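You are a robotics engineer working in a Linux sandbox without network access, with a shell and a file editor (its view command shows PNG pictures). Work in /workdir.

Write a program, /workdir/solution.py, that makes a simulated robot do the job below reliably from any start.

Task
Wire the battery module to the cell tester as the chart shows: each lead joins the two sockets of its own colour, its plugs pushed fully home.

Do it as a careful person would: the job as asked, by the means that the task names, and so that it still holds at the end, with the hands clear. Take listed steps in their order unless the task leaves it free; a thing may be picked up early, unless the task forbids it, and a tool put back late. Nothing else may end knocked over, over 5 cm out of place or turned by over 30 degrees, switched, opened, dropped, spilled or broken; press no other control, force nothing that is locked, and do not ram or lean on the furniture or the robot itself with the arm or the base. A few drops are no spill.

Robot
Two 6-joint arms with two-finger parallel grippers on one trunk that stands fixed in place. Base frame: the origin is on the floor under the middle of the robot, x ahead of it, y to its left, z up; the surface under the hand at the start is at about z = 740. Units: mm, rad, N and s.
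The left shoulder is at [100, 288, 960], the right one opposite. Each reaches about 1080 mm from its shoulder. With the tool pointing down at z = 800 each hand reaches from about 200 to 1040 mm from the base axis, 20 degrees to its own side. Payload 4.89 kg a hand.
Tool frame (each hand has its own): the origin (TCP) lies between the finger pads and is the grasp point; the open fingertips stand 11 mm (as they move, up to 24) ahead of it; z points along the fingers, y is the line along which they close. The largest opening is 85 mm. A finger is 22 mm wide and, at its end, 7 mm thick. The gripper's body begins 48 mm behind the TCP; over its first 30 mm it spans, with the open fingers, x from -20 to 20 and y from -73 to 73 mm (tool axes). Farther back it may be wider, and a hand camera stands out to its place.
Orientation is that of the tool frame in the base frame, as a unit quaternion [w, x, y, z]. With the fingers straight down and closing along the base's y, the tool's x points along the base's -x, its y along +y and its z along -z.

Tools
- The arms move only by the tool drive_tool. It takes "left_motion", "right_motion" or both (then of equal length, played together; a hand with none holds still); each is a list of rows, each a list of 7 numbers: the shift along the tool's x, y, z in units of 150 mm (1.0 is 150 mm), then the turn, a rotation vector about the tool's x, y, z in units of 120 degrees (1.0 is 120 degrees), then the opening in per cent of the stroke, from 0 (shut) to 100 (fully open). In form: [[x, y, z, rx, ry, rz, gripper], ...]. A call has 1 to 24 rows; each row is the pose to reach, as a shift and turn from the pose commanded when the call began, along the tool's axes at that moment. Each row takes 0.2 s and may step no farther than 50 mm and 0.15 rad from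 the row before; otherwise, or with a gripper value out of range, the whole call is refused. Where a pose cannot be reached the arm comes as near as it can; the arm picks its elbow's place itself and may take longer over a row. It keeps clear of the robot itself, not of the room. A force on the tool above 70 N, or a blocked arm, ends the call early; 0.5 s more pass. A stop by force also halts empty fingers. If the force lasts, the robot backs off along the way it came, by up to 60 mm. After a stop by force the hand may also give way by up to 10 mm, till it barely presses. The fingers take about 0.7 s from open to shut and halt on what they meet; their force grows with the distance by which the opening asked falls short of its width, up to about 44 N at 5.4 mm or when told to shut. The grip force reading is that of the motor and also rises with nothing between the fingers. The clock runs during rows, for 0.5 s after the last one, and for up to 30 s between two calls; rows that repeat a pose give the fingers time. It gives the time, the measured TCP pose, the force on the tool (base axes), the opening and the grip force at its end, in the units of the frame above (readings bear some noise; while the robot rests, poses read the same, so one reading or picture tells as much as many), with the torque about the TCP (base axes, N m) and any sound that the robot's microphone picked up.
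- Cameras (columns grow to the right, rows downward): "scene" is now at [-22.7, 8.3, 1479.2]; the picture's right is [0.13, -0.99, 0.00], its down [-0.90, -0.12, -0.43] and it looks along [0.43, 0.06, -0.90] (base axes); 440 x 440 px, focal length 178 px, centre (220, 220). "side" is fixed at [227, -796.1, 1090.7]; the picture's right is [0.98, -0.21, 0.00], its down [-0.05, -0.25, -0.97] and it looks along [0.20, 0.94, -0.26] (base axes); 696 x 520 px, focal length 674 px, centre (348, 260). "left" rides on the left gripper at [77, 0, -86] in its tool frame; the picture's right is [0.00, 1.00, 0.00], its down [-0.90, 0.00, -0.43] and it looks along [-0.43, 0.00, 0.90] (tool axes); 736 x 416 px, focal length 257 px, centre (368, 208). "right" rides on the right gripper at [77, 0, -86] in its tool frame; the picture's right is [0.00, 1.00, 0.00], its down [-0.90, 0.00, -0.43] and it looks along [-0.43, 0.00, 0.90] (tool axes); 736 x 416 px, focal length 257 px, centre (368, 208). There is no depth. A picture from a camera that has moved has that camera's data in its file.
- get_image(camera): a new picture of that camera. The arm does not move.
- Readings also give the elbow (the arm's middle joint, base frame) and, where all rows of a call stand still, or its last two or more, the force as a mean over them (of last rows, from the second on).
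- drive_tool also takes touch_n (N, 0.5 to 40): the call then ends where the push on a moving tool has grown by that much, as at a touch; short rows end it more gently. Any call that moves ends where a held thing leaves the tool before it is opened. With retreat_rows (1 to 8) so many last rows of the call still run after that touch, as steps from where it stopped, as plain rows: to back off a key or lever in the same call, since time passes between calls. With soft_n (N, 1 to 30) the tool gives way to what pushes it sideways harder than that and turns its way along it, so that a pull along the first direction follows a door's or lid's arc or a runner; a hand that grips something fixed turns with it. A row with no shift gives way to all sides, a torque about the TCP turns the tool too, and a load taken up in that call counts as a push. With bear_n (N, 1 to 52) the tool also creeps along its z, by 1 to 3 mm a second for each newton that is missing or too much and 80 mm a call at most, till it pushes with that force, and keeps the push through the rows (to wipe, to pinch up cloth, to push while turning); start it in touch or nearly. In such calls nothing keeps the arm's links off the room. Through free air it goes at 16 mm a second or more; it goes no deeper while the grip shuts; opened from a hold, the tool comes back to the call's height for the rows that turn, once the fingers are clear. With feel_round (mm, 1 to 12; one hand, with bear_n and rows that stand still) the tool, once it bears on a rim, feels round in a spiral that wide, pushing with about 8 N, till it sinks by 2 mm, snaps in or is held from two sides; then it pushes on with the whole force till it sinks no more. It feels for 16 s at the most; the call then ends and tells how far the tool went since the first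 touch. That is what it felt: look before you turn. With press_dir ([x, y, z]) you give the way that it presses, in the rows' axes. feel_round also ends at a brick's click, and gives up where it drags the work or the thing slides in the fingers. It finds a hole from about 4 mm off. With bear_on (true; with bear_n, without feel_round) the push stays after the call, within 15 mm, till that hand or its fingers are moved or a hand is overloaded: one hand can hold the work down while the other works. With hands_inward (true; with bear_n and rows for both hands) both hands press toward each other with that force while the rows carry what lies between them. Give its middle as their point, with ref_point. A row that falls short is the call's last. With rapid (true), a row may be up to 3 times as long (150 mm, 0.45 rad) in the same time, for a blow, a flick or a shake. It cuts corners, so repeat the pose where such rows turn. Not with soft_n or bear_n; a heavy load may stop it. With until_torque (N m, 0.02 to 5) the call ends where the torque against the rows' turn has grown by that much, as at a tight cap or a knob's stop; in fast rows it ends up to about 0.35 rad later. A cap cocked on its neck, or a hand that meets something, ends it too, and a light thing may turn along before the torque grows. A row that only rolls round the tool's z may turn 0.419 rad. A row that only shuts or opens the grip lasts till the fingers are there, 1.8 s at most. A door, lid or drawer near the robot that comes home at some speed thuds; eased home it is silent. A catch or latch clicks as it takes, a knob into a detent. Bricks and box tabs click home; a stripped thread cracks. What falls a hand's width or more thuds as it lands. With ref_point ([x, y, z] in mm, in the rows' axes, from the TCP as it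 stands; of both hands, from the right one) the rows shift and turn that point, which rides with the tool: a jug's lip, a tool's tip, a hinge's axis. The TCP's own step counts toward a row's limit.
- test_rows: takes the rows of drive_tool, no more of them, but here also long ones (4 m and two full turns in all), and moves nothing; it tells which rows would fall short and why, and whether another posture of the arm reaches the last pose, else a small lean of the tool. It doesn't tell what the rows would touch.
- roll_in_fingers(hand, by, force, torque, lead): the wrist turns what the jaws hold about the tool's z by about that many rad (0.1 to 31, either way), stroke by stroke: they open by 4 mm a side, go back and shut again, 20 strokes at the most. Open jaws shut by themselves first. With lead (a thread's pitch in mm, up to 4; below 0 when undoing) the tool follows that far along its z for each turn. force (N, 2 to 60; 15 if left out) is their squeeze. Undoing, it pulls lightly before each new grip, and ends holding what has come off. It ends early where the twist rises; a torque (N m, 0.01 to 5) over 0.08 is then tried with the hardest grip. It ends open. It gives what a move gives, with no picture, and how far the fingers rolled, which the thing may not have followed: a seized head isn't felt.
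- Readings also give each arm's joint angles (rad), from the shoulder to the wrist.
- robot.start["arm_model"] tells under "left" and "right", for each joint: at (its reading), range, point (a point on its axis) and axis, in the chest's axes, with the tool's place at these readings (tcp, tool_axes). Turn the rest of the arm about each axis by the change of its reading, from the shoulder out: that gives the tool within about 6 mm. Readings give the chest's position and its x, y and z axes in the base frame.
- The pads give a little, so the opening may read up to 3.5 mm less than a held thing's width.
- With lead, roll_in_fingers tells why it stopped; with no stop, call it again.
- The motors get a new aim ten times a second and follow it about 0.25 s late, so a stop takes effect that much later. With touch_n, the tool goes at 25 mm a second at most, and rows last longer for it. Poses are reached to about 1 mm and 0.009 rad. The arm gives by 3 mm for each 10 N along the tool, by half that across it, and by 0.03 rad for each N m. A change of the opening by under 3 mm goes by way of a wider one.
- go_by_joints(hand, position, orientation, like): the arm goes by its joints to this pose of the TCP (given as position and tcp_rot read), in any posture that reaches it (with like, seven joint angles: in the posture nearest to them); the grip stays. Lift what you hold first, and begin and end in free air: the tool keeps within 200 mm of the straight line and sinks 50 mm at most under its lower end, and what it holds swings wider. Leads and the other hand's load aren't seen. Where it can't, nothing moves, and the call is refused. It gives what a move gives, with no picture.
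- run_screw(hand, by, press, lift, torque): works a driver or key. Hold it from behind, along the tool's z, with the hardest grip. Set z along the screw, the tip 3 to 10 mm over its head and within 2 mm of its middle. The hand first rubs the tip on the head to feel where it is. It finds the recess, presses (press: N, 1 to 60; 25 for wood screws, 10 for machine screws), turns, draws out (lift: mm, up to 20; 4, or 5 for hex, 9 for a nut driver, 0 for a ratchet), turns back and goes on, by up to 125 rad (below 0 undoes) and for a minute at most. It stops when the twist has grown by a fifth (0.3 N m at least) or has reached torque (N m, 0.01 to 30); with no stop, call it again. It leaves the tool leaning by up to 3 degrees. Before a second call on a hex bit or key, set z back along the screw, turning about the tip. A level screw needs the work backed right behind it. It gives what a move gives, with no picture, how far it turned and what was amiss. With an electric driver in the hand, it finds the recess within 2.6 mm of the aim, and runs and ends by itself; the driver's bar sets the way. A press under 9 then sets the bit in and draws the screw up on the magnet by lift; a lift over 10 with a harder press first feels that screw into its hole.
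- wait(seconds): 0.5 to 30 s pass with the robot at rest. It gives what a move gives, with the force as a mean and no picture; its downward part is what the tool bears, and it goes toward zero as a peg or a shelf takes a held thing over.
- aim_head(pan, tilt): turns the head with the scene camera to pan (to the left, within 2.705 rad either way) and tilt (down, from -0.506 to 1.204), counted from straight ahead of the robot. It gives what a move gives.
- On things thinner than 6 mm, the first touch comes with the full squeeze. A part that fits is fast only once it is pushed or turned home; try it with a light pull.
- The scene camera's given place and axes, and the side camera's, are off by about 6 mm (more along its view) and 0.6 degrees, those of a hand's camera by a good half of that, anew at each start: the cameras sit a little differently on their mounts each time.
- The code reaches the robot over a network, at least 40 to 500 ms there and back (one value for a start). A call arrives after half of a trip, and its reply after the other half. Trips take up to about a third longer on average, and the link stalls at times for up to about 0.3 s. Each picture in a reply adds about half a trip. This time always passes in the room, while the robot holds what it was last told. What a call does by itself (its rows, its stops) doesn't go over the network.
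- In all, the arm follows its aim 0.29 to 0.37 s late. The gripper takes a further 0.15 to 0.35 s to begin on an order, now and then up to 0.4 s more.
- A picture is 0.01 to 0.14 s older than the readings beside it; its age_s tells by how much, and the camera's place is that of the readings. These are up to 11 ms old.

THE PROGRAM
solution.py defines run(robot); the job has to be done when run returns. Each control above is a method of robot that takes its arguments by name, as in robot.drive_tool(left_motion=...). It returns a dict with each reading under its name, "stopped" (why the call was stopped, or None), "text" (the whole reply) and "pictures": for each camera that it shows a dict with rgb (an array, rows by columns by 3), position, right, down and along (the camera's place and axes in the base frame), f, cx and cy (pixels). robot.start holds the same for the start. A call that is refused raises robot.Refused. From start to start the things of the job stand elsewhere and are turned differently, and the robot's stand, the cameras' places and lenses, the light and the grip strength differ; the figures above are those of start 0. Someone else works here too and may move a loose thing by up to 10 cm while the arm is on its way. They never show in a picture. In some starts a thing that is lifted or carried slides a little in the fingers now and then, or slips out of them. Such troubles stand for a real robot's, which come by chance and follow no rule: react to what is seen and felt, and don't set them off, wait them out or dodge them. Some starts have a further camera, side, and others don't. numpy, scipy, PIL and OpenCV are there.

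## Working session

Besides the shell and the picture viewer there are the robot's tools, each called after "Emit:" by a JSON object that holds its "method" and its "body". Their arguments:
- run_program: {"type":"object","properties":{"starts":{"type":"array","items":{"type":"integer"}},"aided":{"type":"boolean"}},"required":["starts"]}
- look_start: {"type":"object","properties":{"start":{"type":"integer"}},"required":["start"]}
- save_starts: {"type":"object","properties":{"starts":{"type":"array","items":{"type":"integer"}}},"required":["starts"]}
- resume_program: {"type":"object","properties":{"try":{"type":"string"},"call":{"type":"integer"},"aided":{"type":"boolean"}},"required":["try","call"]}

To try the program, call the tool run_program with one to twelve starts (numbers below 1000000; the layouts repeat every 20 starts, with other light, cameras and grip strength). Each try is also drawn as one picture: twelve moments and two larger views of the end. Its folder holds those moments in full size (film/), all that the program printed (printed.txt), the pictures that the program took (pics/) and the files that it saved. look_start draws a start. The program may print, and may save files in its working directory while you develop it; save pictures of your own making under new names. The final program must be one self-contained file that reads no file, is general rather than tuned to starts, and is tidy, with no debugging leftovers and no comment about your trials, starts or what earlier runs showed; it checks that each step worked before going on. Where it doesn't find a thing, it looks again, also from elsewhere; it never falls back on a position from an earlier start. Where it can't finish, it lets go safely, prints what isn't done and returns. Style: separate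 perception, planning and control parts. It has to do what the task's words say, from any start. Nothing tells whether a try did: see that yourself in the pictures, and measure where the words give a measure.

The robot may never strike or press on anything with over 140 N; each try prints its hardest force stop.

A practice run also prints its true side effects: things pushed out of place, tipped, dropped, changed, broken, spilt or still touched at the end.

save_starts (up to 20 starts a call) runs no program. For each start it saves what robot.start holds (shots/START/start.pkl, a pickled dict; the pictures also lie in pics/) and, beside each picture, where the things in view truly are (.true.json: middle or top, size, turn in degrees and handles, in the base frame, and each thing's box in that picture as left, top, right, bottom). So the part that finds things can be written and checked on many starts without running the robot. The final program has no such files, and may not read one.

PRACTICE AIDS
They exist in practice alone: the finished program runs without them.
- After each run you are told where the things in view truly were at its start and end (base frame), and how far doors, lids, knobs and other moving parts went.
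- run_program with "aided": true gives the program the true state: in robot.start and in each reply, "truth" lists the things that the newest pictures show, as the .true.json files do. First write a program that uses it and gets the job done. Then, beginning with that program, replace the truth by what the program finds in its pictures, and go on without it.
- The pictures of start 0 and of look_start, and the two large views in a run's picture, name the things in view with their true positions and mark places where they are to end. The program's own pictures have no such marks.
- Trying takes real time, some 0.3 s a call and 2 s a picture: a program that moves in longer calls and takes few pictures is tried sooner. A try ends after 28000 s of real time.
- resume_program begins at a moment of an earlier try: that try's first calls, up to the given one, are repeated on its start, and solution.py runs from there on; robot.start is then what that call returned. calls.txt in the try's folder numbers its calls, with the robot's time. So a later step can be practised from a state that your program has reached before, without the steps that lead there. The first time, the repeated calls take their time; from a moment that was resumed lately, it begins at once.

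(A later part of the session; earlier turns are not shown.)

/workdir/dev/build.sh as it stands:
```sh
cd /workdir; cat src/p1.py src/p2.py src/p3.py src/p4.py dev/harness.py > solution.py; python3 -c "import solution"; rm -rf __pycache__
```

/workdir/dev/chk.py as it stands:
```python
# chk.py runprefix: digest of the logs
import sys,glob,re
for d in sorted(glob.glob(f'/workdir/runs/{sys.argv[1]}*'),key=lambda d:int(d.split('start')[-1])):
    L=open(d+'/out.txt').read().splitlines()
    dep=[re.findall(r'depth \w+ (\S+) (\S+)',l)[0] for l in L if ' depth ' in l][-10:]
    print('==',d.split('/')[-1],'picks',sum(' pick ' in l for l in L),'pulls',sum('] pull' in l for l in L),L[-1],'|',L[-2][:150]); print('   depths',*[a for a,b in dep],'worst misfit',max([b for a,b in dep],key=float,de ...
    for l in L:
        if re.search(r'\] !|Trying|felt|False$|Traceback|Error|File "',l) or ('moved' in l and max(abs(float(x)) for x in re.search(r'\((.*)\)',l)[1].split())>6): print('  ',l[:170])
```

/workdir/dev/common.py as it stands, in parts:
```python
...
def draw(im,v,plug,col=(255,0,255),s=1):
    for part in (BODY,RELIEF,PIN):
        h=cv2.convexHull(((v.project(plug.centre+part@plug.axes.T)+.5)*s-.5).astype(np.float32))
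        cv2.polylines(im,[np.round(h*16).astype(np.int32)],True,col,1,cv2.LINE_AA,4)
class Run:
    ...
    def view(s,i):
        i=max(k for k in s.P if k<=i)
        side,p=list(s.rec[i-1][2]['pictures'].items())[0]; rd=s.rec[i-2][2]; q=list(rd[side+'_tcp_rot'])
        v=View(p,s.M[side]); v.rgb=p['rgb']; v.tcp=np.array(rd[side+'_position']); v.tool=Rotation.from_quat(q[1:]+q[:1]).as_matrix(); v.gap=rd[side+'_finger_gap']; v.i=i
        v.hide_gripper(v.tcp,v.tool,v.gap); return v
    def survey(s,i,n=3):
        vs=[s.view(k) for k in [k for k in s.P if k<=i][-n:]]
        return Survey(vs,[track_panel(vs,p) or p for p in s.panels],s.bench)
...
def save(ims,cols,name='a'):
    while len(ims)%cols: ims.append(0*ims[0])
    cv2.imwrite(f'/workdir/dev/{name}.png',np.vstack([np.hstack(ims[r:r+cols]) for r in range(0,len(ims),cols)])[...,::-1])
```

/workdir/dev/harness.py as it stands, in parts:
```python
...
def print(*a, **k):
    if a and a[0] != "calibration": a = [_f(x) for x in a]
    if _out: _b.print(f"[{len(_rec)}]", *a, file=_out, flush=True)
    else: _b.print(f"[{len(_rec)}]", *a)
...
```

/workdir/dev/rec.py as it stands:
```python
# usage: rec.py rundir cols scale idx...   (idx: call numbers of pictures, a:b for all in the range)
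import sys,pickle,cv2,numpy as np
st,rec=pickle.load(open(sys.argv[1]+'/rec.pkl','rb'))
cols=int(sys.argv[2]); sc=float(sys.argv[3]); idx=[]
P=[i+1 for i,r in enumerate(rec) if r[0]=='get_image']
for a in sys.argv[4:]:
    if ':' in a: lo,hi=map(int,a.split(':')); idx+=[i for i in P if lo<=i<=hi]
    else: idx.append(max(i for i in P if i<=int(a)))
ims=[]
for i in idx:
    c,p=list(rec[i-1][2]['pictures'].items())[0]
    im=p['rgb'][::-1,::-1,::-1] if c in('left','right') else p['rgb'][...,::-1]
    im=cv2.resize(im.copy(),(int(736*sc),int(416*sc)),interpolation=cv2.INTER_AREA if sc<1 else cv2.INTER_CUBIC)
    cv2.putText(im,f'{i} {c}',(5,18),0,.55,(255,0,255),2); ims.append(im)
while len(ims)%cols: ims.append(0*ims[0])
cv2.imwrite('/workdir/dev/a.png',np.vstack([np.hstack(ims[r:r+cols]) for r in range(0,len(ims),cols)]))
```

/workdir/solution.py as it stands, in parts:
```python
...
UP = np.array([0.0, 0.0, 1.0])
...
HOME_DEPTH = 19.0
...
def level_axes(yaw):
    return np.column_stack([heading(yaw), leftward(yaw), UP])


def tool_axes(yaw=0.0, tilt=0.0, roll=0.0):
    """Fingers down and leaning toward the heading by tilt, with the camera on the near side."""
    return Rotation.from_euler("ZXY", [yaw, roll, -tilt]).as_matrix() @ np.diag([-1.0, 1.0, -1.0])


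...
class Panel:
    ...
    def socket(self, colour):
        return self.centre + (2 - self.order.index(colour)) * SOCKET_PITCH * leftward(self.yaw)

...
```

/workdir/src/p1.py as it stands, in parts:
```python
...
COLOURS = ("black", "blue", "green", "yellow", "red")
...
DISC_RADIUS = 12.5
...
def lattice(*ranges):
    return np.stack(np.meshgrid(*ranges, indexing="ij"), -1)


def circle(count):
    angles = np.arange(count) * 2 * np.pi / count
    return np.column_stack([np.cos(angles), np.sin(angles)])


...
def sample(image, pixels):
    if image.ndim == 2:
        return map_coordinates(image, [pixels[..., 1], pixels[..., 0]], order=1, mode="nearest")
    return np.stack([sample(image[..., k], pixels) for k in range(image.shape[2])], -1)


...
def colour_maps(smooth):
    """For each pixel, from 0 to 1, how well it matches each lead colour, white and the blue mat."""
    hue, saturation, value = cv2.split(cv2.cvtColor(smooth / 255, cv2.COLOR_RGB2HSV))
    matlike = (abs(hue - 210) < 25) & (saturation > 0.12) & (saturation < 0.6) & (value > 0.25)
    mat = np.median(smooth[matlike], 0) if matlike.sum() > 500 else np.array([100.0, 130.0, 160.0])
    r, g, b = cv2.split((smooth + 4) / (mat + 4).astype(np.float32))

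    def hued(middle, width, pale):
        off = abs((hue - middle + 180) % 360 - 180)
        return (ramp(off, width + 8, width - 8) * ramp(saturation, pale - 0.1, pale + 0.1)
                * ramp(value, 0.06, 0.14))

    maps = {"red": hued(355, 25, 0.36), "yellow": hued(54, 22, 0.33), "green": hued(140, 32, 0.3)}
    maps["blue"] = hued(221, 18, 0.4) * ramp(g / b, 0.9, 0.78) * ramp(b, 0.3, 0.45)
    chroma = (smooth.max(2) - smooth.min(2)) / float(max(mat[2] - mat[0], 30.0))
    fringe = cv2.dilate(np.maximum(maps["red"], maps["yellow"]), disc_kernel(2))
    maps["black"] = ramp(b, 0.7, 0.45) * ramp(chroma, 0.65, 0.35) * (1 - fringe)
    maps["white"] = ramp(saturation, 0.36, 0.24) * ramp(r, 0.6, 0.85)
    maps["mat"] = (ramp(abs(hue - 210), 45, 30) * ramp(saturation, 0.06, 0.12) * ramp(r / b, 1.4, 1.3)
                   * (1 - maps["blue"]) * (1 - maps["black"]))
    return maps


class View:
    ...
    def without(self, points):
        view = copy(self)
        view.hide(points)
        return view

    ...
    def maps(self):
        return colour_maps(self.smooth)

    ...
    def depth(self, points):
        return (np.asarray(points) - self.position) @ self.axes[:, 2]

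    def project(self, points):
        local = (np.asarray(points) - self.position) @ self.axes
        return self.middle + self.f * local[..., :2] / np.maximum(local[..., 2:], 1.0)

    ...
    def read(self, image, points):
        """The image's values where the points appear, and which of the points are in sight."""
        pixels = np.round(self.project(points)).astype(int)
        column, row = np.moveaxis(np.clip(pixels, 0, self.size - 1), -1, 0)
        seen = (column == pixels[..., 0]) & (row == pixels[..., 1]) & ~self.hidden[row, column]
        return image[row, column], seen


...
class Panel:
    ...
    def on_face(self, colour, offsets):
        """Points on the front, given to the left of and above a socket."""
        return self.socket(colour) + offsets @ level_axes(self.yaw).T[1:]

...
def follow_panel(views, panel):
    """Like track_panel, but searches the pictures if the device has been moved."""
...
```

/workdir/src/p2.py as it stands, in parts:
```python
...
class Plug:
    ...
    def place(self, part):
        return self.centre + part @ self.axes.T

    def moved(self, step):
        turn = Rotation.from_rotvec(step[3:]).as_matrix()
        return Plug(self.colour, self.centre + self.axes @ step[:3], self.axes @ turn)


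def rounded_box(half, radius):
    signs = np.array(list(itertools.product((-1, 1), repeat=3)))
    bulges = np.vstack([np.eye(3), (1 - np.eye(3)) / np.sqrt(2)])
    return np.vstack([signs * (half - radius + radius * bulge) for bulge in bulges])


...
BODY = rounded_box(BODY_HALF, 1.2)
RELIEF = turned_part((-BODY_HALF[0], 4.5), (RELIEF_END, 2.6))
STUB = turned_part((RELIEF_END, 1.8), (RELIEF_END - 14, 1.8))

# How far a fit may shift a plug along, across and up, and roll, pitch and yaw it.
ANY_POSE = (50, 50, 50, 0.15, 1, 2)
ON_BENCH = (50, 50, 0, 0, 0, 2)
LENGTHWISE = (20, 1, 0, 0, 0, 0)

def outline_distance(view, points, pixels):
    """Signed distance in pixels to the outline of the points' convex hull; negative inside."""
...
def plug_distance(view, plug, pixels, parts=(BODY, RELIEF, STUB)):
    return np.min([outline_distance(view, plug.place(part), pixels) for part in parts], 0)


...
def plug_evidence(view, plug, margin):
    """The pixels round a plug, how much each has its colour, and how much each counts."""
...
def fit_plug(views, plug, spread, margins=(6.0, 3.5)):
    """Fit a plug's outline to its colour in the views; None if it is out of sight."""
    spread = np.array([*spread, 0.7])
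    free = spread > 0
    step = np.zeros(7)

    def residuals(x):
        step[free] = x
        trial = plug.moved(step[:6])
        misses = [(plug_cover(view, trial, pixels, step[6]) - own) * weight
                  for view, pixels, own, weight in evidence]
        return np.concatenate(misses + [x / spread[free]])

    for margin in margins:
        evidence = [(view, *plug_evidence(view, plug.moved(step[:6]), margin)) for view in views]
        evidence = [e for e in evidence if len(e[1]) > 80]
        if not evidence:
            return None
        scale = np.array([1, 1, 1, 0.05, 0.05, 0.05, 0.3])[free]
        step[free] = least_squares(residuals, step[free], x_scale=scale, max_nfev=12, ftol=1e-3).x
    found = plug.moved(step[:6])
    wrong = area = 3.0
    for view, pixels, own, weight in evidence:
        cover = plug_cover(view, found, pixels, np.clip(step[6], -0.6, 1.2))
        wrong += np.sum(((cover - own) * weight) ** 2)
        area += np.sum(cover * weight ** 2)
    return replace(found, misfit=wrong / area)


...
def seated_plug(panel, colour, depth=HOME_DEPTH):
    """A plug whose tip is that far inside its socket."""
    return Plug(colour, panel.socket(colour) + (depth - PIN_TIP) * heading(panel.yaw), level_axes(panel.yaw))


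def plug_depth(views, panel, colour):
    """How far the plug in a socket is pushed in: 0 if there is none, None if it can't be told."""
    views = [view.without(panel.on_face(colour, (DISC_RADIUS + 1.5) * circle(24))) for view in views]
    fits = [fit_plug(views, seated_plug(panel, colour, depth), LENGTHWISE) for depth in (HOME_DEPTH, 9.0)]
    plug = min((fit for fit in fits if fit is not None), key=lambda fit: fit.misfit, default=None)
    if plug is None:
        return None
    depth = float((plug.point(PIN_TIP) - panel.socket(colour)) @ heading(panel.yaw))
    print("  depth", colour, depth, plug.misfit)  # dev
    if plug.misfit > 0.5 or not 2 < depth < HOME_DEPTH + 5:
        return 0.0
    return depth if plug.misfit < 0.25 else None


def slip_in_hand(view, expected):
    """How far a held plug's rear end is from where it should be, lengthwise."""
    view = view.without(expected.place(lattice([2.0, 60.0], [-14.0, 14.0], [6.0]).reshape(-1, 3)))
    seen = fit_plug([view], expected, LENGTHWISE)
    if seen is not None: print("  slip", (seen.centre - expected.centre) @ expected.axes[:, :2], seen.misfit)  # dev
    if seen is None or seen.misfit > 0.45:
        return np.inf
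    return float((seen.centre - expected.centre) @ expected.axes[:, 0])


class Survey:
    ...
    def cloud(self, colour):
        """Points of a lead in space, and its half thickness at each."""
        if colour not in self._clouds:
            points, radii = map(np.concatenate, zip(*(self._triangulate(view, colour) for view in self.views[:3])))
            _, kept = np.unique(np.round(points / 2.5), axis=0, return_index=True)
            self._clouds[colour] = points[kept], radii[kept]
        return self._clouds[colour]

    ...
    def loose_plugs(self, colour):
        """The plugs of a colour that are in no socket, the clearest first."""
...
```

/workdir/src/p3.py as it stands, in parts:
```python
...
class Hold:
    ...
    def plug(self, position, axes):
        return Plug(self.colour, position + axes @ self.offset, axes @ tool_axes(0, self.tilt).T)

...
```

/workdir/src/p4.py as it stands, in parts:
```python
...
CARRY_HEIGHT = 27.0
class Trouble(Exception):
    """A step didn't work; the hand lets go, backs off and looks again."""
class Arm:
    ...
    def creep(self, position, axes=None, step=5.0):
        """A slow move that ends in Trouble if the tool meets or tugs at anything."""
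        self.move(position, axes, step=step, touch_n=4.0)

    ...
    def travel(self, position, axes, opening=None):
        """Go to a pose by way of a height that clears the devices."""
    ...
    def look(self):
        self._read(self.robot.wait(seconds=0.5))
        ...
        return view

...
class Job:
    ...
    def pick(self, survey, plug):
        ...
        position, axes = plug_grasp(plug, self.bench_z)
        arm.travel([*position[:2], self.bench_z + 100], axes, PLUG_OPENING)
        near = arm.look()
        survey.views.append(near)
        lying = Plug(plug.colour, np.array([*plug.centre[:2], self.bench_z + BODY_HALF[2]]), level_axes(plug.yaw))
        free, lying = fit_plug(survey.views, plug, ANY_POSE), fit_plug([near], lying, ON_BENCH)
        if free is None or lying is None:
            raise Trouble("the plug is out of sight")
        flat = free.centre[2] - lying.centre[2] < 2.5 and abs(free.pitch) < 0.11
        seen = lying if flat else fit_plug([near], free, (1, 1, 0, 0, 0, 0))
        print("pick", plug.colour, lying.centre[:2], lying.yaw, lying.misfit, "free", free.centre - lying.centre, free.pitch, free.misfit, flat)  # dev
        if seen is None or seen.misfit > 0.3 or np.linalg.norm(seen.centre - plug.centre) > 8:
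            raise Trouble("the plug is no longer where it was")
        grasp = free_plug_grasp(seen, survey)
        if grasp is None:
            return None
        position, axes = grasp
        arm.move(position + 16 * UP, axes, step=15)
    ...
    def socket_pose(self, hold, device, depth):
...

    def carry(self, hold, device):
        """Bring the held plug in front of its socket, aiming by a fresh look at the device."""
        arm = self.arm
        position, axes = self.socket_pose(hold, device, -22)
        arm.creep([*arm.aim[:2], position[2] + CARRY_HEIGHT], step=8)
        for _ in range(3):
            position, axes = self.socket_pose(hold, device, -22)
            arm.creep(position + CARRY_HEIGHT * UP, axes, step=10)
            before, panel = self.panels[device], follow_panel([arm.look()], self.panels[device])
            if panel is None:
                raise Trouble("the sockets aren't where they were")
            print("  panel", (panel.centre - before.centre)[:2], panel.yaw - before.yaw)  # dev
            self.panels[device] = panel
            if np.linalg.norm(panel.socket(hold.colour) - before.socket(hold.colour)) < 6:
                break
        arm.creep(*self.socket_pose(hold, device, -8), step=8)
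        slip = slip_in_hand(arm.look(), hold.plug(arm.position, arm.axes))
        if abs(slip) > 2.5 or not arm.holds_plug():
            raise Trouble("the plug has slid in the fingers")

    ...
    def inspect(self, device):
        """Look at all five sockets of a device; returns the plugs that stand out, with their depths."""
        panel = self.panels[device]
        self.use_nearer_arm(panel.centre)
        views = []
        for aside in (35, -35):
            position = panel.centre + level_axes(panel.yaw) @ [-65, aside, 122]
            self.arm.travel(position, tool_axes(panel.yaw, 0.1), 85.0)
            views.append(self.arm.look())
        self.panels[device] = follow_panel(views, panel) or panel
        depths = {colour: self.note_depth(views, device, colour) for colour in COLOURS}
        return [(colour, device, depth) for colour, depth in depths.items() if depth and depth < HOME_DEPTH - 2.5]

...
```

View /workdir/dev/a.png

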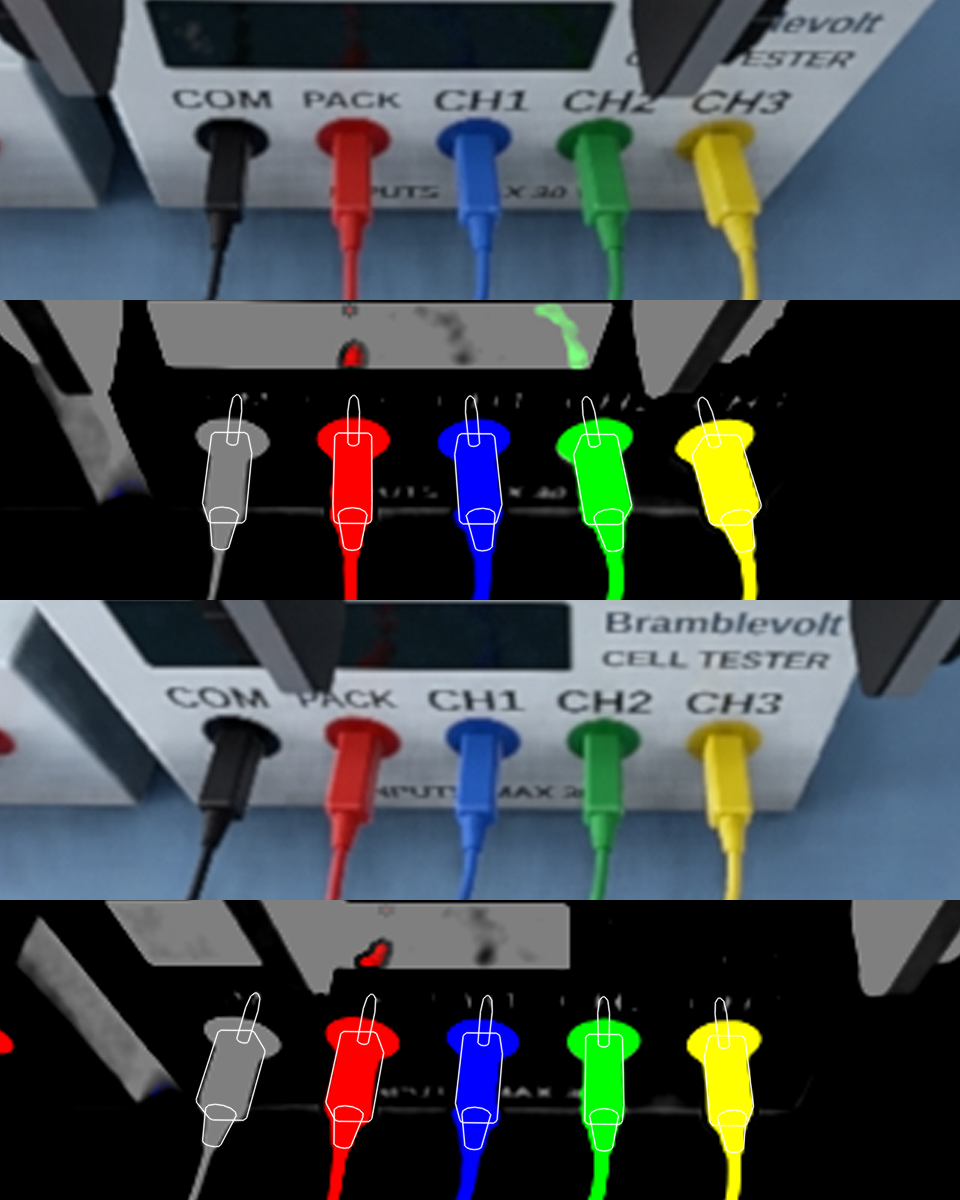

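```bash
cd /workdir && python3 dev/rec.py runs/007_start4 2 1 387 389 448 450 476 478 && cp dev/a.png dev/b.png; grep -n "Trying" -B6 -A3 runs/007_start6/out.txt | cut -c1-330;  grep -n "Trying" -B6 -A3 runs/007_start7/out.txt | cut -c1-330; grep -n "felt" -B7 -A4 runs/007_start1/out.txt | cut -c1-200
```

```text
78-[406] ends red (472 -48.2 745 -.01 .04 .06) (477 63.9 744 .01 .01 .08)
79-[406] pull (472 -48.2 745) -55.1 (390 -48.4 741 -.01 14.0 286 -108 .00)
80-[414]   cable 2.8 (-.37 -.90 1.9)
81-[429] ends red (370 -101 745 -.07 -.03 .04) (469 59.5 746 .27 .03 .08)
82-[429] pull (469 59.5 746) -50.5 (377 42.5 743 .12 14.0 261 73.5 .00)
83-[437]   cable 3.2 (-.44 -1.4 1.6)
84:[439] Trying again: stopped in row 15 (left hand): the force on the tool changed by as much as was asked; the commanded pose now lies on the row's line, as far along as the tool got
85-[451] ends red (371 -101 744 -.19 .01 .04) (432 52.8 749 -.09 .04 .05)
86-[451] pull (432 52.8 749) -31.9 (374 57.6 744 -.10 14.0 244 22.7 .00)
87-[459]   cable 2.6 (-.55 .61 1.6)
88-[414]   push 18.7 (-21.7 1.5 7.1)
89-[419]   depth black 18.2 .02
90-[430]   device moved 1 (.92 -2.9 .00) -.01
91-[430] ends red (483 19.1 746 -.39 -.03 .04) (428 -74.7 746 .01 .00 .05)
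92-[430] pull (483 19.1 746) -39.0 (415 42.3 743 -.24 14.0 314 15.1 .00)
93-[438]   cable 2.7 (.07 .25 1.7)
94:[440] Trying again: stopped in row 10 (left hand): the force on the tool changed by as much as was asked; the commanded pose now lies on the row's line, as far along as the tool got
95-[452] ends red (429 -75.2 745 -.09 .02 .05) (450 24.9 745 -.12 .01 .05)
96-[452] pull (450 24.9 745) -7.1 (404 31.1 744 -.17 14.0 288 .04 .00)
97-[460]   cable 2.6 (-.37 -.30 1.6)
63-[318]   device moved 1 (.66 -2.6 .00) -.00
64-[318] ends black (513 148 747 .89 .12 .07)
65-[324] pick black (514 151) .89 .05 free (-.32 -1.2 .32) .15 .07 False
66-[327]   grip 12.0 (-.17 -.02 .06)
67-[331]   panel (-1.0 1.2) .01
68-[334]   slip (1.7 .35) .01
69-[339]   enter (2.0 .04 .06) (-12.0 1.3 2.5)
70:[343]   felt (11.5 -.00 4.6) (-.80 -.20 .10)
71-[346]   push 17.9 (-20.2 2.7 -.80)
72-[351]   depth black 12.6 .02
73-[363]   device moved 0 (.38 -2.2 .00) -.00
74-[363] ends yellow (464 -434 745 .15 -.03 .03) (446 -323 746 .16 -.00 .04)
```

View /workdir/dev/b.png

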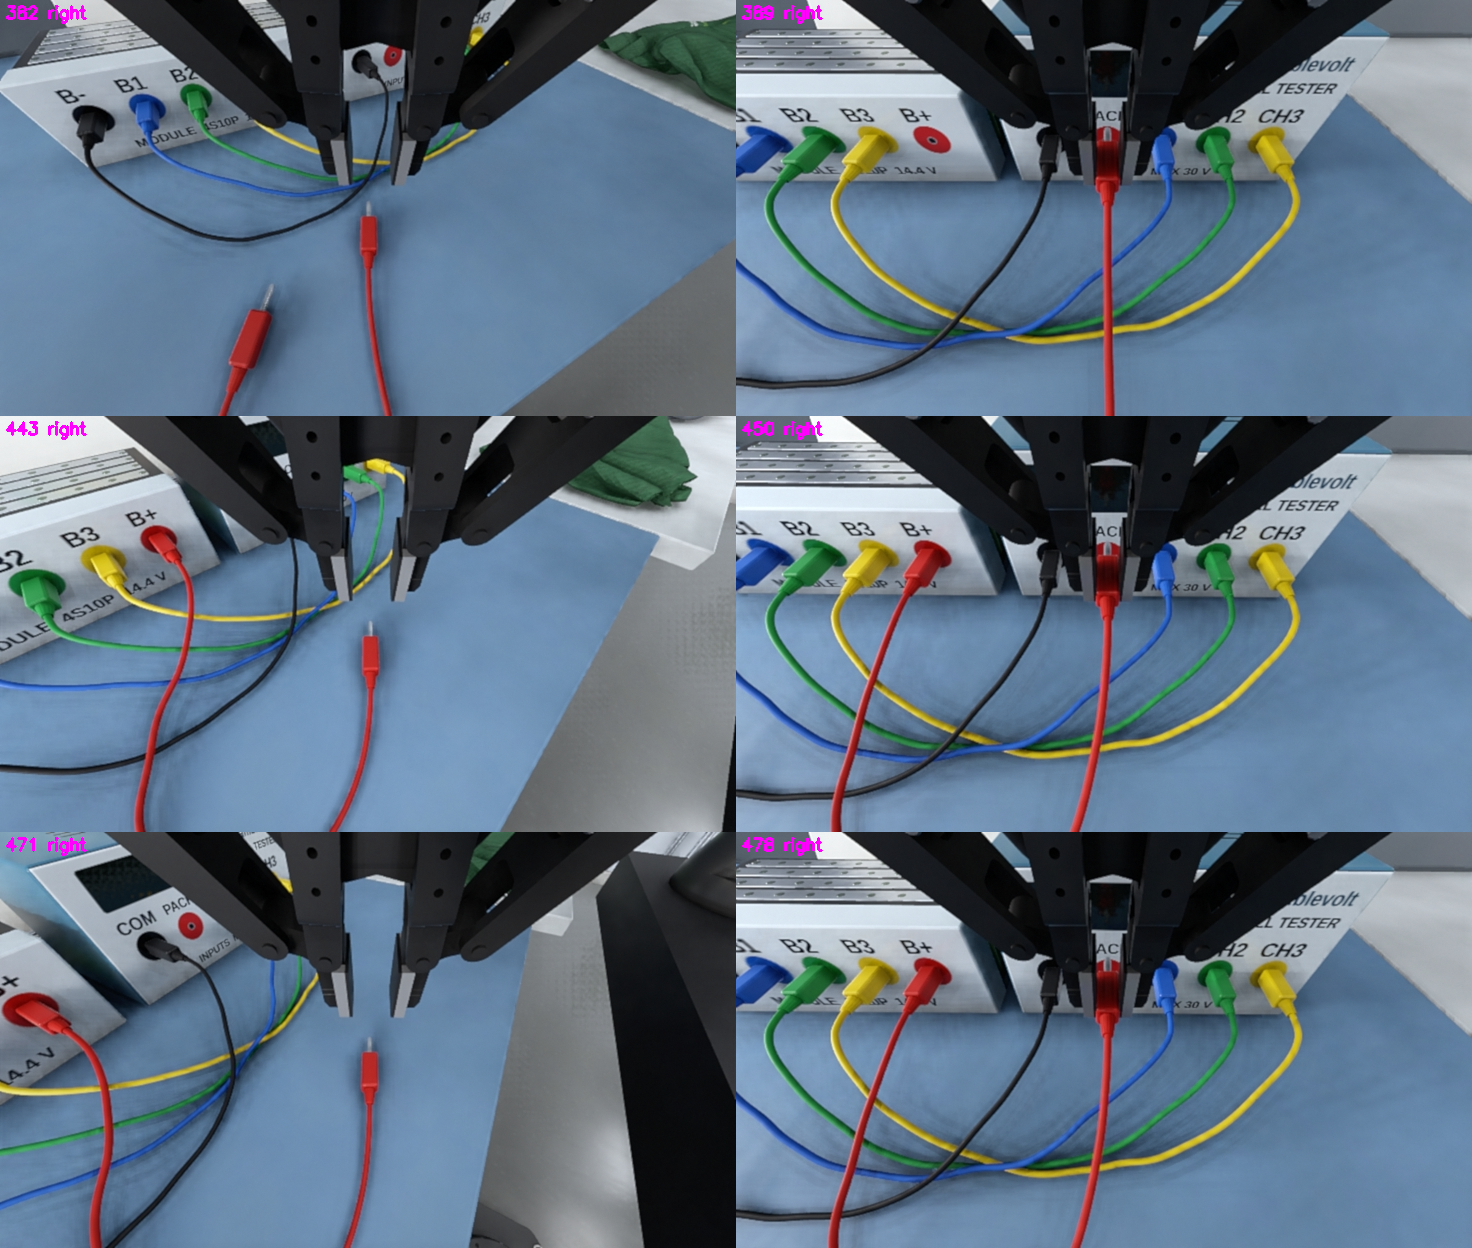

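```bash
cd /workdir && cat > dev/t7.py <<'E'
exec(open('/workdir/dev/common.py').read())
import re,builtins
def fit2(views, plug, mode):
    spread=np.array([20,1,0,0,0,0,0.7,0.7]); free=spread>0; step=np.zeros(8)
    def cover(view,trial,pixels):
        b=plug_distance(view,trial,pixels,(BODY,))-step[6]; t=plug_distance(view,trial,pixels,(RELIEF,STUB))-step[7]
        return .5-.5*np.tanh(np.minimum(b,t)/1.2)
    def residuals(x):
        step[free]=x; trial=plug.moved(step[:6])
        return np.concatenate([(cover(v,trial,p)-o)*w for v,p,o,w in ev]+[x/spread[free]])
    for margin in (6,3.5):
        ev=[(v,*plug_evidence(v,plug.moved(step[:6]),margin)) for v in views]
        if mode:
            ev2=[]
            for v,p,o,w in ev:
                k=outline_distance(v,plug.moved(step[:6]).place(rounded_box(np.array([18.,6,6]),1.)),p)<margin*.6*v.f/v.depth(plug.centre)
                ev2.append((v,p[k],o[k],w[k]))
            ev=ev2
        step[free]=least_squares(residuals,step[free],x_scale=np.array([1,1,.3,.3]),max_nfev=12,ftol=1e-3).x
    return step
for d in sorted(glob.glob('/workdir/runs/007*')):
    R=Run(d); L=open(d+'/out.txt').read().splitlines()
    calls=[int(re.match(r'\[(\d+)',l)[1]) for l in L if ' depth ' in l]
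    insp=sorted({c for c in calls if calls.count(c)==5})[-2:]
    rows=[[],[],[]]
    for dev,i in enumerate(insp):
        vs=[R.view(k) for k in [k for k in R.P if k<=i][-2:]]
        panel=follow_panel(vs,R.panels[dev])
        for c in COLOURS:
            w=[v.without(panel.on_face(c,(DISC_RADIUS+1.5)*circle(24))) for v in vs]
            for m in (0,1): rows[m].append(19+fit2(w,seated_plug(panel,c),m)[0])
            rows[2].append(19+fit2(w,seated_plug(panel,c,14),0)[0]-5)
    print(d[-10:]); 
    for r in rows: print('  ',np.round(r,1))
E
python3 dev/t7.py
```

```text
007_start1
   [17.9 16.7 17.8 18.4 17.6 17.8 15.9 18.  18.  18. ]
   [18.1 16.6 17.8 18.5 17.6 17.9 15.5 18.  18.1 18.1]
   [17.9 16.6 17.9 18.1 17.6 17.8 15.9 18.  17.9 17.8]
007_start2
   [18.2 16.9 17.6 18.2 17.2 18.3 16.3 17.6 18.  17.8]
   [18.5 16.8 17.5 18.4 17.3 18.4 16.2 17.7 18.  17.9]
   [18.2 16.9 17.6 18.2 17.2 18.2 16.3 17.6 18.  17.8]
007_start4
   [17.9 16.5 17.8 18.3 18.  17.8 15.8 18.1 18.2 17.4]
   [18.1 16.4 17.7 18.5 17.9 17.9 15.5 18.2 18.2 17.4]
   [17.9 16.5 17.7 18.4 18.  17.8 15.8 18.1 18.1 17.4]
007_start5
   [18.4 17.1 17.8 17.9 17.9 18.1 16.6 18.3 18.1 17.9]
   [18.5 17.1 17.7 18.1 17.9 18.3 16.3 18.5 18.1 18.1]
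   [18.4 17.  17.8 17.9 17.9 18.1 16.4 18.3 18.1 17.8]
007_start6
   [18.3 16.6 18.2 18.3 17.6 17.8 16.  18.  17.9 17.8]
   [18.4 16.7 18.2 18.5 17.6 18.  15.6 18.1 17.9 17.9]
   [18.3 16.6 18.3 18.3 17.6 17.8 15.9 17.9 17.9 17.8]
007_start7
   [18.1 16.7 17.8 17.6 17.5 18.  15.9 17.9 17.6 18. ]
   [18.1 16.6 18.1 17.9 17.6 18.  15.5 18.  17.7 18. ]
   [18.1 16.7 17.8 17.7 17.5 18.  16.  17.9 17.6 17.7]
```

```bash
cd /workdir && cat > dev/t8.py <<'E'
exec(open('/workdir/dev/common.py').read())
import re
ims=[]
for d in sorted(glob.glob('/workdir/runs/007*')):
    R=Run(d); L=open(d+'/out.txt').read().splitlines()
    calls=[int(re.match(r'\[(\d+)',l)[1]) for l in L if ' depth ' in l]
    i=sorted({c for c in calls if calls.count(c)==5})[-1]
    vs=[R.view(k) for k in [k for k in R.P if k<=i][-2:]]
    panel=follow_panel(vs,R.panels[1]); v=vs[0]; p=seated_plug(panel,'blue',18.25)
    sm=v.smooth
    hue, saturation, value = cv2.split(cv2.cvtColor(sm / 255, cv2.COLOR_RGB2HSV))
    matlike = (abs(hue - 210) < 25) & (saturation > 0.12) & (saturation < 0.6) & (value > 0.25)
    mat=np.median(sm[matlike],0); r,g,b=cv2.split((sm+4)/(mat+4).astype(np.float32))
    print(d[-8:],mat.round())
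    for along in (0,-20,-50):
        pts=p.place(lattice([along],np.arange(-10,10.1,1.25),[0.]).reshape(-1,3))
        print(along,np.round(100*sample(g/b,v.project(pts))).astype(int),np.round(10*sample(v.maps['blue'],v.project(pts))).astype(int))
    c=v.project(p.centre).round().astype(int); s=5
    im=cv2.resize(v.rgb,None,fx=s,fy=s,interpolation=cv2.INTER_CUBIC); draw(im,v,p,(255,255,255),s)
    ims.append(im[(c[1]-50)*s:(c[1]+30)*s,(c[0]-20)*s:(c[0]+20)*s][::-1,::-1].copy())
save(ims,6)
E
python3 dev/t8.py
```

```text
7_start1 [118. 155. 185.]
0 [113 110 100  77  65  63  63  63  63  63  63  67  73  84 100 109 112] [ 0  0  0 10 10 10 10 10 10 10 10 10 10  4  0  0  0]
-20 [95 96 96 96 94 84 66 60 63 67 72 77 85 94 96 97 96] [ 0  0  0  0  0  5 10 10 10 10 10 10  4  0  0  0  0]
-50 [99 99 99 99 99 99 99 99 99 99 96 85 69 68 75 86 95] [ 0  0  0  0  0  0  0  0  0  0  0  4 10 10 10  3  0]
7_start2 [ 97. 122. 148.]
0 [113 110  97  76  65  64  64  64  63  63  64  65  73  89 104 111 113] [ 0  0  0  9 10 10 10 10 10 10 10 10 10  2  0  0  0]
-20 [96 97 96 95 92 80 65 62 63 65 67 78 92 96 96 96 95] [ 0  0  0  0  0  7 10 10 10 10 10  8  0  0  0  0  0]
-50 [100 100 100 100 100 100 100  99 100 100  97  87  71  67  71  86  97] [ 0  0  0  0  0  0  0  0  0  0  0  3 10 10 10  4  0]
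7_start4 [ 91. 117. 146.]
0 [114 110  97  77  64  61  60  60  60  60  61  65  71  82  97 109 113] [ 0  0  0  9 10 10 10 10 10 10 10 10 10  6  0  0  0]
-20 [96 95 95 94 90 79 65 61 64 68 72 76 84 92 95 96 96] [ 0  0  0  0  1  8 10 10 10 10 10 10  5  0  0  0  0]
-50 [ 99  99  99 100 100 100 100  99  99  99  96  86  72  67  72  81  91] [ 0  0  0  0  0  0  0  0  0  0  0  3 10 10 10  8  1]
7_start5 [116. 161. 196.]
0 [111 109 100  79  65  63  62  62  62  62  63  64  70  84 102 110 111] [ 0  0  0  6 10 10 10 10 10 10 10 10 10  4  0  0  0]
-20 [96 95 94 94 93 82 64 60 63 63 66 76 88 95 96 95 95] [ 0  0  0  0  0  5 10 10 10 10 10  9  2  0  0  0  0]
-50 [98 98 97 97 98 97 97 98 98 97 95 85 69 67 74 87 95] [ 0  0  0  0  0  0  0  0  0  0  0  4 10 10 10  3  0]
7_start6 [ 99. 135. 172.]
0 [114 112 101  79  63  60  60  59  59  59  59  61  68  86 105 113 114] [ 0  0  0  6 10 10 10 10 10 10 10 10 10  3  0  0  0]
-20 [95 95 95 94 91 79 63 58 59 59 62 71 85 94 96 96 95] [ 0  0  0  0  0  7 10 10 10 10 10 10  4  0  0  0  0]
-50 [98 98 98 99 98 98 97 98 98 97 97 97 98 98 95 88 77] [0 0 0 0 0 0 0 0 0 0 0 0 0 0 0 2 9]
7_start7 [ 92. 119. 151.]
0 [114 111  97  74  63  61  60  60  60  59  59  61  69  86 103 112 114] [ 0  0  1  8 10 10 10 10 10 10 10 10 10  4  0  0  0]
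-20 [93 93 94 93 90 77 60 57 58 60 62 73 88 94 96 96 96] [ 0  0  0  0  0  8 10 10 10 10 10  9  2  0  0  0  0]
-50 [98 98 98 98 98 98 98 98 99 98 98 98 96 85 67 64 68] [ 0  0  0  0  0  0  0  0  0  0  0  0  0  5 10 10 10]
```

View /workdir/dev/a.png

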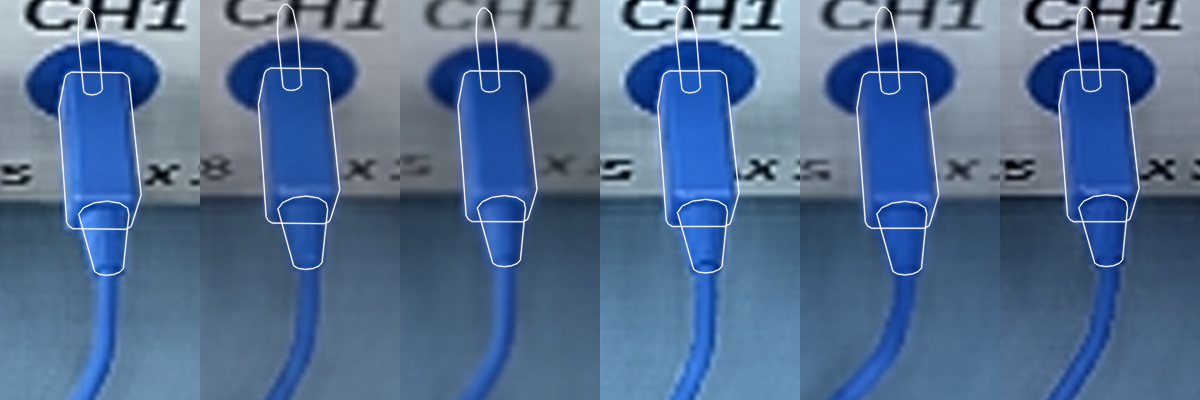

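```bash
cd /workdir && cat dev/t4.py; sed -i 's/ramp(g \/ b, 0.9, 0.78)/ramp(g \/ b, 0.89, 0.7)/' src/p1.py && cat > dev/t9.py <<'E'
exec(open('/workdir/dev/common.py').read())
import re,builtins
for d in sorted(glob.glob('/workdir/runs/'+sys.argv[1]+'*')):
    R=Run(d); L=open(d+'/out.txt').read().splitlines()
    calls=[int(re.match(r'\[(\d+)',l)[1]) for l in L if ' depth ' in l]
    insp=sorted({c for c in calls if calls.count(c)==5})[-2:]
    row=[]; print=lambda *a:None
    for dev,i in enumerate(insp):
        vs=[R.view(k) for k in [k for k in R.P if k<=i][-2:]]
        panel=follow_panel(vs,R.panels[dev])
        row+=[plug_depth(vs,panel,c) for c in COLOURS]
    print=builtins.print
    print(d[-10:],np.round(row,1))
    for l in L:
        if 'ends blue' in l:
            S=R.survey(int(re.match(r'\[(\d+)',l)[1])); print('   ',l[:120]); print('    ->',[np.round([*p.centre,p.yaw,p.pitch,p.misfit],2) for p in S.loose_plugs('blue')],len(S.cloud('blue')[0]))
E
python3 dev/t9.py 007
```

```text
# t4.py run [colour]: loose plugs at every recorded survey
exec(open('/workdir/dev/common.py').read())
import re
def fmt(p): return f"({p.centre[0]:.0f},{p.centre[1]:.0f},{p.centre[2]:.1f} y{p.yaw:.2f} p{p.pitch:.2f} m{p.misfit:.2f})"
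d=glob.glob('runs/'+sys.argv[1])[0]; R=Run(sys.argv[1]); n={}
for l in open(d+'/out.txt'):
    m=re.match(r'\[(\d+)\] ends (\w+)',l)
    if m and (len(sys.argv)<3 or m[2] in sys.argv[2:]):
        n[m[2]]=n.get(m[2],0)+1
        if n[m[2]]>5: continue
        t=time.time(); S=R.survey(int(m[1])); print(m[1],m[2],*[fmt(p) for p in S.loose_plugs(m[2])],round(time.time()-t,1))
007_start1 [17.7 16.5 17.7 18.3 17.5 17.8 15.5 18.  17.9 17.5]
    [151] ends blue (498 116 745 .12 .04 .03) (511 1.3 744 .17 -.02 .06)
    -> [array([497.53, 115.89, 745.11,   0.12,   0.04,   0.02]), array([511.01,   1.18, 744.09,   0.17,  -0.02,   0.06])] 968
    [174] ends blue (497 115 745 .15 .02 .03) (411 27.3 744 .20 -.02 .03)
    -> [array([496.66, 115.04, 745.36,   0.15,   0.03,   0.02]), array([411.43,  27.16, 744.1 ,   0.21,  -0.03,   0.03])] 830
    [208] ends blue (477 114 744 .83 -.10 .06)
    -> [array([476.55, 113.72, 743.96,   0.83,  -0.09,   0.06])] 1119
007_start2 [18.1 16.5 17.2 18.2 17.  17.9 16.  17.4 17.9 17.5]
    [130] ends blue (587 230 744 .09 .04 .03) (599 118 744 .09 .00 .03)
    -> [array([587.1 , 229.87, 744.01,   0.09,   0.05,   0.02]), array([598.32, 118.25, 743.97,   0.11,   0.02,   0.02])] 856
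    [159] ends blue (522 118 744 .10 -.02 .03) (586 230 745 .10 .03 .03)
    -> [array([520.9 , 118.33, 744.37,   0.1 ,  -0.03,   0.02]), array([586.  , 229.56, 744.82,   0.09,   0.04,   0.02])] 867
    [192] ends blue (588 227 744 .56 .02 .03)
    -> [array([587.93, 226.68, 743.66,   0.56,   0.03,   0.02])] 914
007_start4 [17.8 16.3 17.4 18.5 17.9 17.7 15.2 18.1 18.1 17.2]
    [217] ends blue (455 167 744 -.48 -.01 .02) (530 256 745 -.45 .02 .03)
    -> [array([455.02, 166.72, 744.28,  -0.47,   0.01,   0.02]), array([529.82, 255.49, 744.69,  -0.44,   0.01,   0.02])] 1111
    [251] ends blue (473 194 746 1.3 -.13 .03)
    -> [array([473.35, 193.72, 746.36,   1.32,  -0.14,   0.03])] 926
007_start5 [18.2 16.8 17.6 17.9 17.6 17.8 16.1 18.2 18.  17.6]
    [152] ends blue (443 102 744 .09 .01 .03) (437 216 745 -.04 .01 .03)
    -> [array([442.39, 101.65, 744.21,   0.09,   0.01,   0.02]), array([437.13, 215.79, 744.59,  -0.04,   0.03,   0.02])] 885
    [182] ends blue (337 161 744 .07 -.03 .03) (437 216 745 -.04 .02 .03)
    -> [array([436.6 , 215.59, 745.15,  -0.04,   0.03,   0.02]), array([337.17, 160.87, 743.7 ,   0.07,  -0.05,   0.03])] 744
    [216] ends blue (433 199 746 1.1 -.06 .03)
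    -> [array([433.52, 198.75, 745.68,   1.12,  -0.06,   0.02])] 1098
007_start6 [18.1 16.2 18.  18.1 17.5 17.7 15.1 18.  17.6 17.5]
    [82] ends blue (458 -6.2 745 -.31 .02 .02) (491 100 745 -.31 .02 .02)
    -> [array([457.85,  -6.29, 745.09,  -0.31,   0.  ,   0.02]), array([491.47, 100.51, 744.81,  -0.31,   0.01,   0.02])] 1077
    [118] ends blue (491 98.7 746 .11 .06 .03)
    -> [array([490.95,  98.7 , 745.94,   0.11,   0.05,   0.02])] 913
007_start7 [18.  16.2 17.7 17.5 17.5 17.8 15.4 17.8 17.4 17.5]
    [150] ends blue (529 -23.1 745 -.06 -.00 .03) (536 88.7 745 -.06 .01 .04)
    -> [array([529.36, -23.09, 745.14,  -0.06,   0.02,   0.02]), array([535.69,  88.67, 745.52,  -0.06,   0.02,   0.04])] 849
    [174] ends blue (399 -50.6 745 .07 -.01 .02) (483 67.8 745 .17 .03 .03)
    -> [array([398.92, -50.77, 744.8 ,   0.06,  -0.02,   0.02]), array([483.61,  67.77, 745.38,   0.17,   0.04,   0.02])] 730
    [206] ends blue (483 67.7 744 .53 .02 .03)
    -> [array([483.67,  67.83, 744.7 ,   0.53,   0.04,   0.02])] 934
    [237] ends blue (389 74.6 744 1.2 -.01 .03)
    -> [array([389.24,  75.48, 743.64,   1.18,   0.  ,   0.02])] 949
```

```bash
cd /workdir && cat > dev/t8.py <<'E'
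exec(open('/workdir/dev/common.py').read())
import re
d='/workdir/runs/007_start6'
R=Run(d); L=open(d+'/out.txt').read().splitlines()
calls=[int(re.match(r'\[(\d+)',l)[1]) for l in L if ' depth ' in l]
i=sorted({c for c in calls if calls.count(c)==5})[-1]
vs=[R.view(k) for k in [k for k in R.P if k<=i][-2:]]
panel=follow_panel(vs,R.panels[1]); A=[];B=[]
for col in ('blue','green'):
  dep=plug_depth(vs,panel,col)
  for v in vs:
    p=seated_plug(panel,col,dep)
    c=v.project(p.centre).round().astype(int); s=7
    for im,out in ((v.rgb,A),(np.dstack([v.maps[col]]*3)*160,B)):
        im=cv2.resize(im.astype(np.uint8),None,fx=s,fy=s,interpolation=cv2.INTER_CUBIC); draw(im,v,p,(255,0,255),s); draw(im,v,seated_plug(panel,col,18.25),(255,255,255),s)
        out.append(im[(c[1]-45)*s:(c[1]+15)*s,(c[0]-20)*s:(c[0]+20)*s][::-1,::-1].copy())
save(A+B,4)
E
python3 dev/t8.py
```

```text
  depth blue 15.07588317714574 0.0394126803384151
  depth green 18.003937020522645 0.03215640446185613
```

View /workdir/dev/a.png

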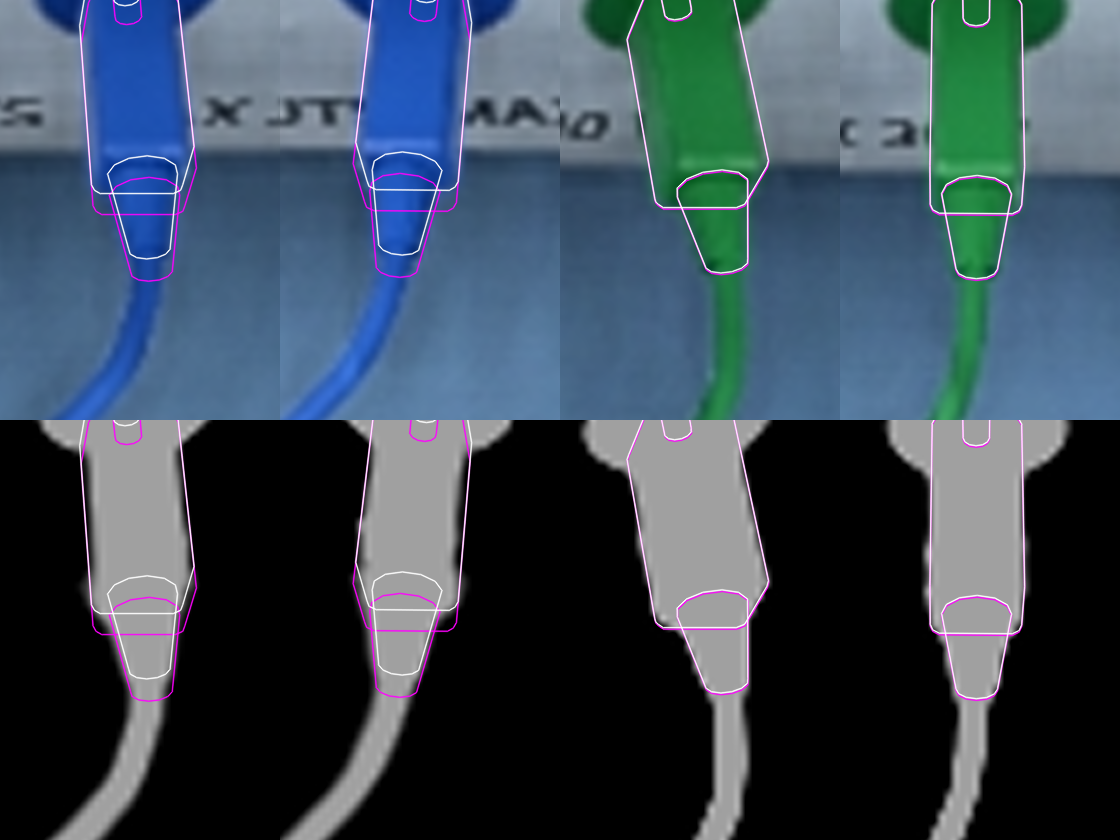

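```bash
cd /workdir && python3 - <<'E'
import re
s=open('src/p2.py').read()
s=s.replace('''# How far a fit may shift a plug along, across and up, and roll, pitch and yaw it.
ANY_POSE = (50, 50, 50, 0.15, 1, 2)
ON_BENCH = (50, 50, 0, 0, 0, 2)
LENGTHWISE = (20, 1, 0, 0, 0, 0)''','''# How far a fit may shift a plug along, across and up, roll, pitch and yaw it, and widen its outline.
ANY_POSE = (50, 50, 50, 0.15, 1, 2, 0.7)
ON_BENCH = (50, 50, 0, 0, 0, 2, 0.7)
NEARBY = (1, 1, 0, 0, 0, 0, 0.7)
IN_FINGERS = (20, 1, 0, 0, 0, 0, 0.7)
IN_SOCKET = (20, 1, 0, 0, 0, 0, 0)''')
s=s.replace("spread = np.array([*spread, 0.7])","spread = np.array(spread, float)")
s=s.replace("seated_plug(panel, colour, depth), LENGTHWISE)","seated_plug(panel, colour, depth), IN_SOCKET)")
s=s.replace("fit_plug([view], expected, LENGTHWISE)","fit_plug([view], expected, IN_FINGERS)")
open('src/p2.py','w').write(s)
s=open('src/p4.py').read()
s=s.replace("(1, 1, 0, 0, 0, 0))","NEARBY)")
open('src/p4.py','w').write(s)
E
python3 dev/t9.py 007 | grep -v "^  "
```

```text
007_start1 [19.4 17.9 17.2 18.3 17.9 18.8 17.  16.6 18.1 17.8]
007_start2 [19.9 17.7 17.3 17.8 17.5 19.8 17.4 17.2 18.  17.7]
007_start4 [20.4 17.9 17.  17.7 17.9 19.3 16.3 16.6 17.7 16.9]
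007_start5 [19.9 17.8 17.2 17.8 18.  19.3 17.3 17.6 18.5 18.4]
007_start6 [19.8 16.8 17.5 17.9 18.1 19.1 16.4 17.6 18.3 18. ]
007_start7 [19.  16.7 17.2 17.1 17.6 18.9 16.5 17.2 17.6 17.5]
```

```bash
cd /workdir && python3 - <<'E'
s=open('src/p4.py').read()
old=s[s.index("        for _ in range(3):\n            position, axes = self.socket_pose(hold, device, -22)"):s.index("        arm.creep(*self.socket_pose(hold, device, -8), step=8)")]
new='''        height = CARRY_HEIGHT
        for _ in range(4):
            position, axes = self.socket_pose(hold, device, -22)
            arm.creep(position + height * UP, axes, step=10)
            before, panel = self.panels[device], follow_panel([arm.look()], self.panels[device])
            if panel is None:
                print("  panel hidden", height)  # dev
                height += 20
                continue
            print("  panel", (panel.centre - before.centre)[:2], panel.yaw - before.yaw)  # dev
            self.panels[device] = panel
            if np.linalg.norm(panel.socket(hold.colour) - before.socket(hold.colour)) < 6:
                break
        else:
            raise Trouble("the sockets aren't where they were")
'''
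s=s.replace(old,new)
s=s.replace("level_axes(panel.yaw) @ [-65, aside, 122]\n            self.arm.travel(position, tool_axes(panel.yaw, 0.1), 85.0)","level_axes(panel.yaw) @ [-40, aside, 88]\n            self.arm.travel(position, tool_axes(panel.yaw), 85.0)")
s=s.replace("depth < HOME_DEPTH - 2.5]","depth < HOME_DEPTH - 3.2]")
s=s.replace("flat = free.centre[2] - lying.centre[2] < 2.5 and abs(free.pitch) < 0.11","raised = free.centre[2] - lying.centre[2]\n        flat = raised < 1.0 or (raised < 2.5 and abs(free.pitch) < 0.11)")
open('src/p4.py','w').write(s)
s=open('dev/chk.py').read()
s=s.replace("felt|","felt|hidden|").replace("        if re.search","        sl=re.search(r'slip \\((\\S+) (\\S+)\\)',l)\n        if (sl and abs(float(sl[1]))>1.6) or re.search")
open('dev/chk.py','w').write(s)
E
sh dev/build.sh; grep -n "88\]" solution.py
```

```text
1268:            position = panel.centre + level_axes(panel.yaw) @ [-40, aside, 88]
```

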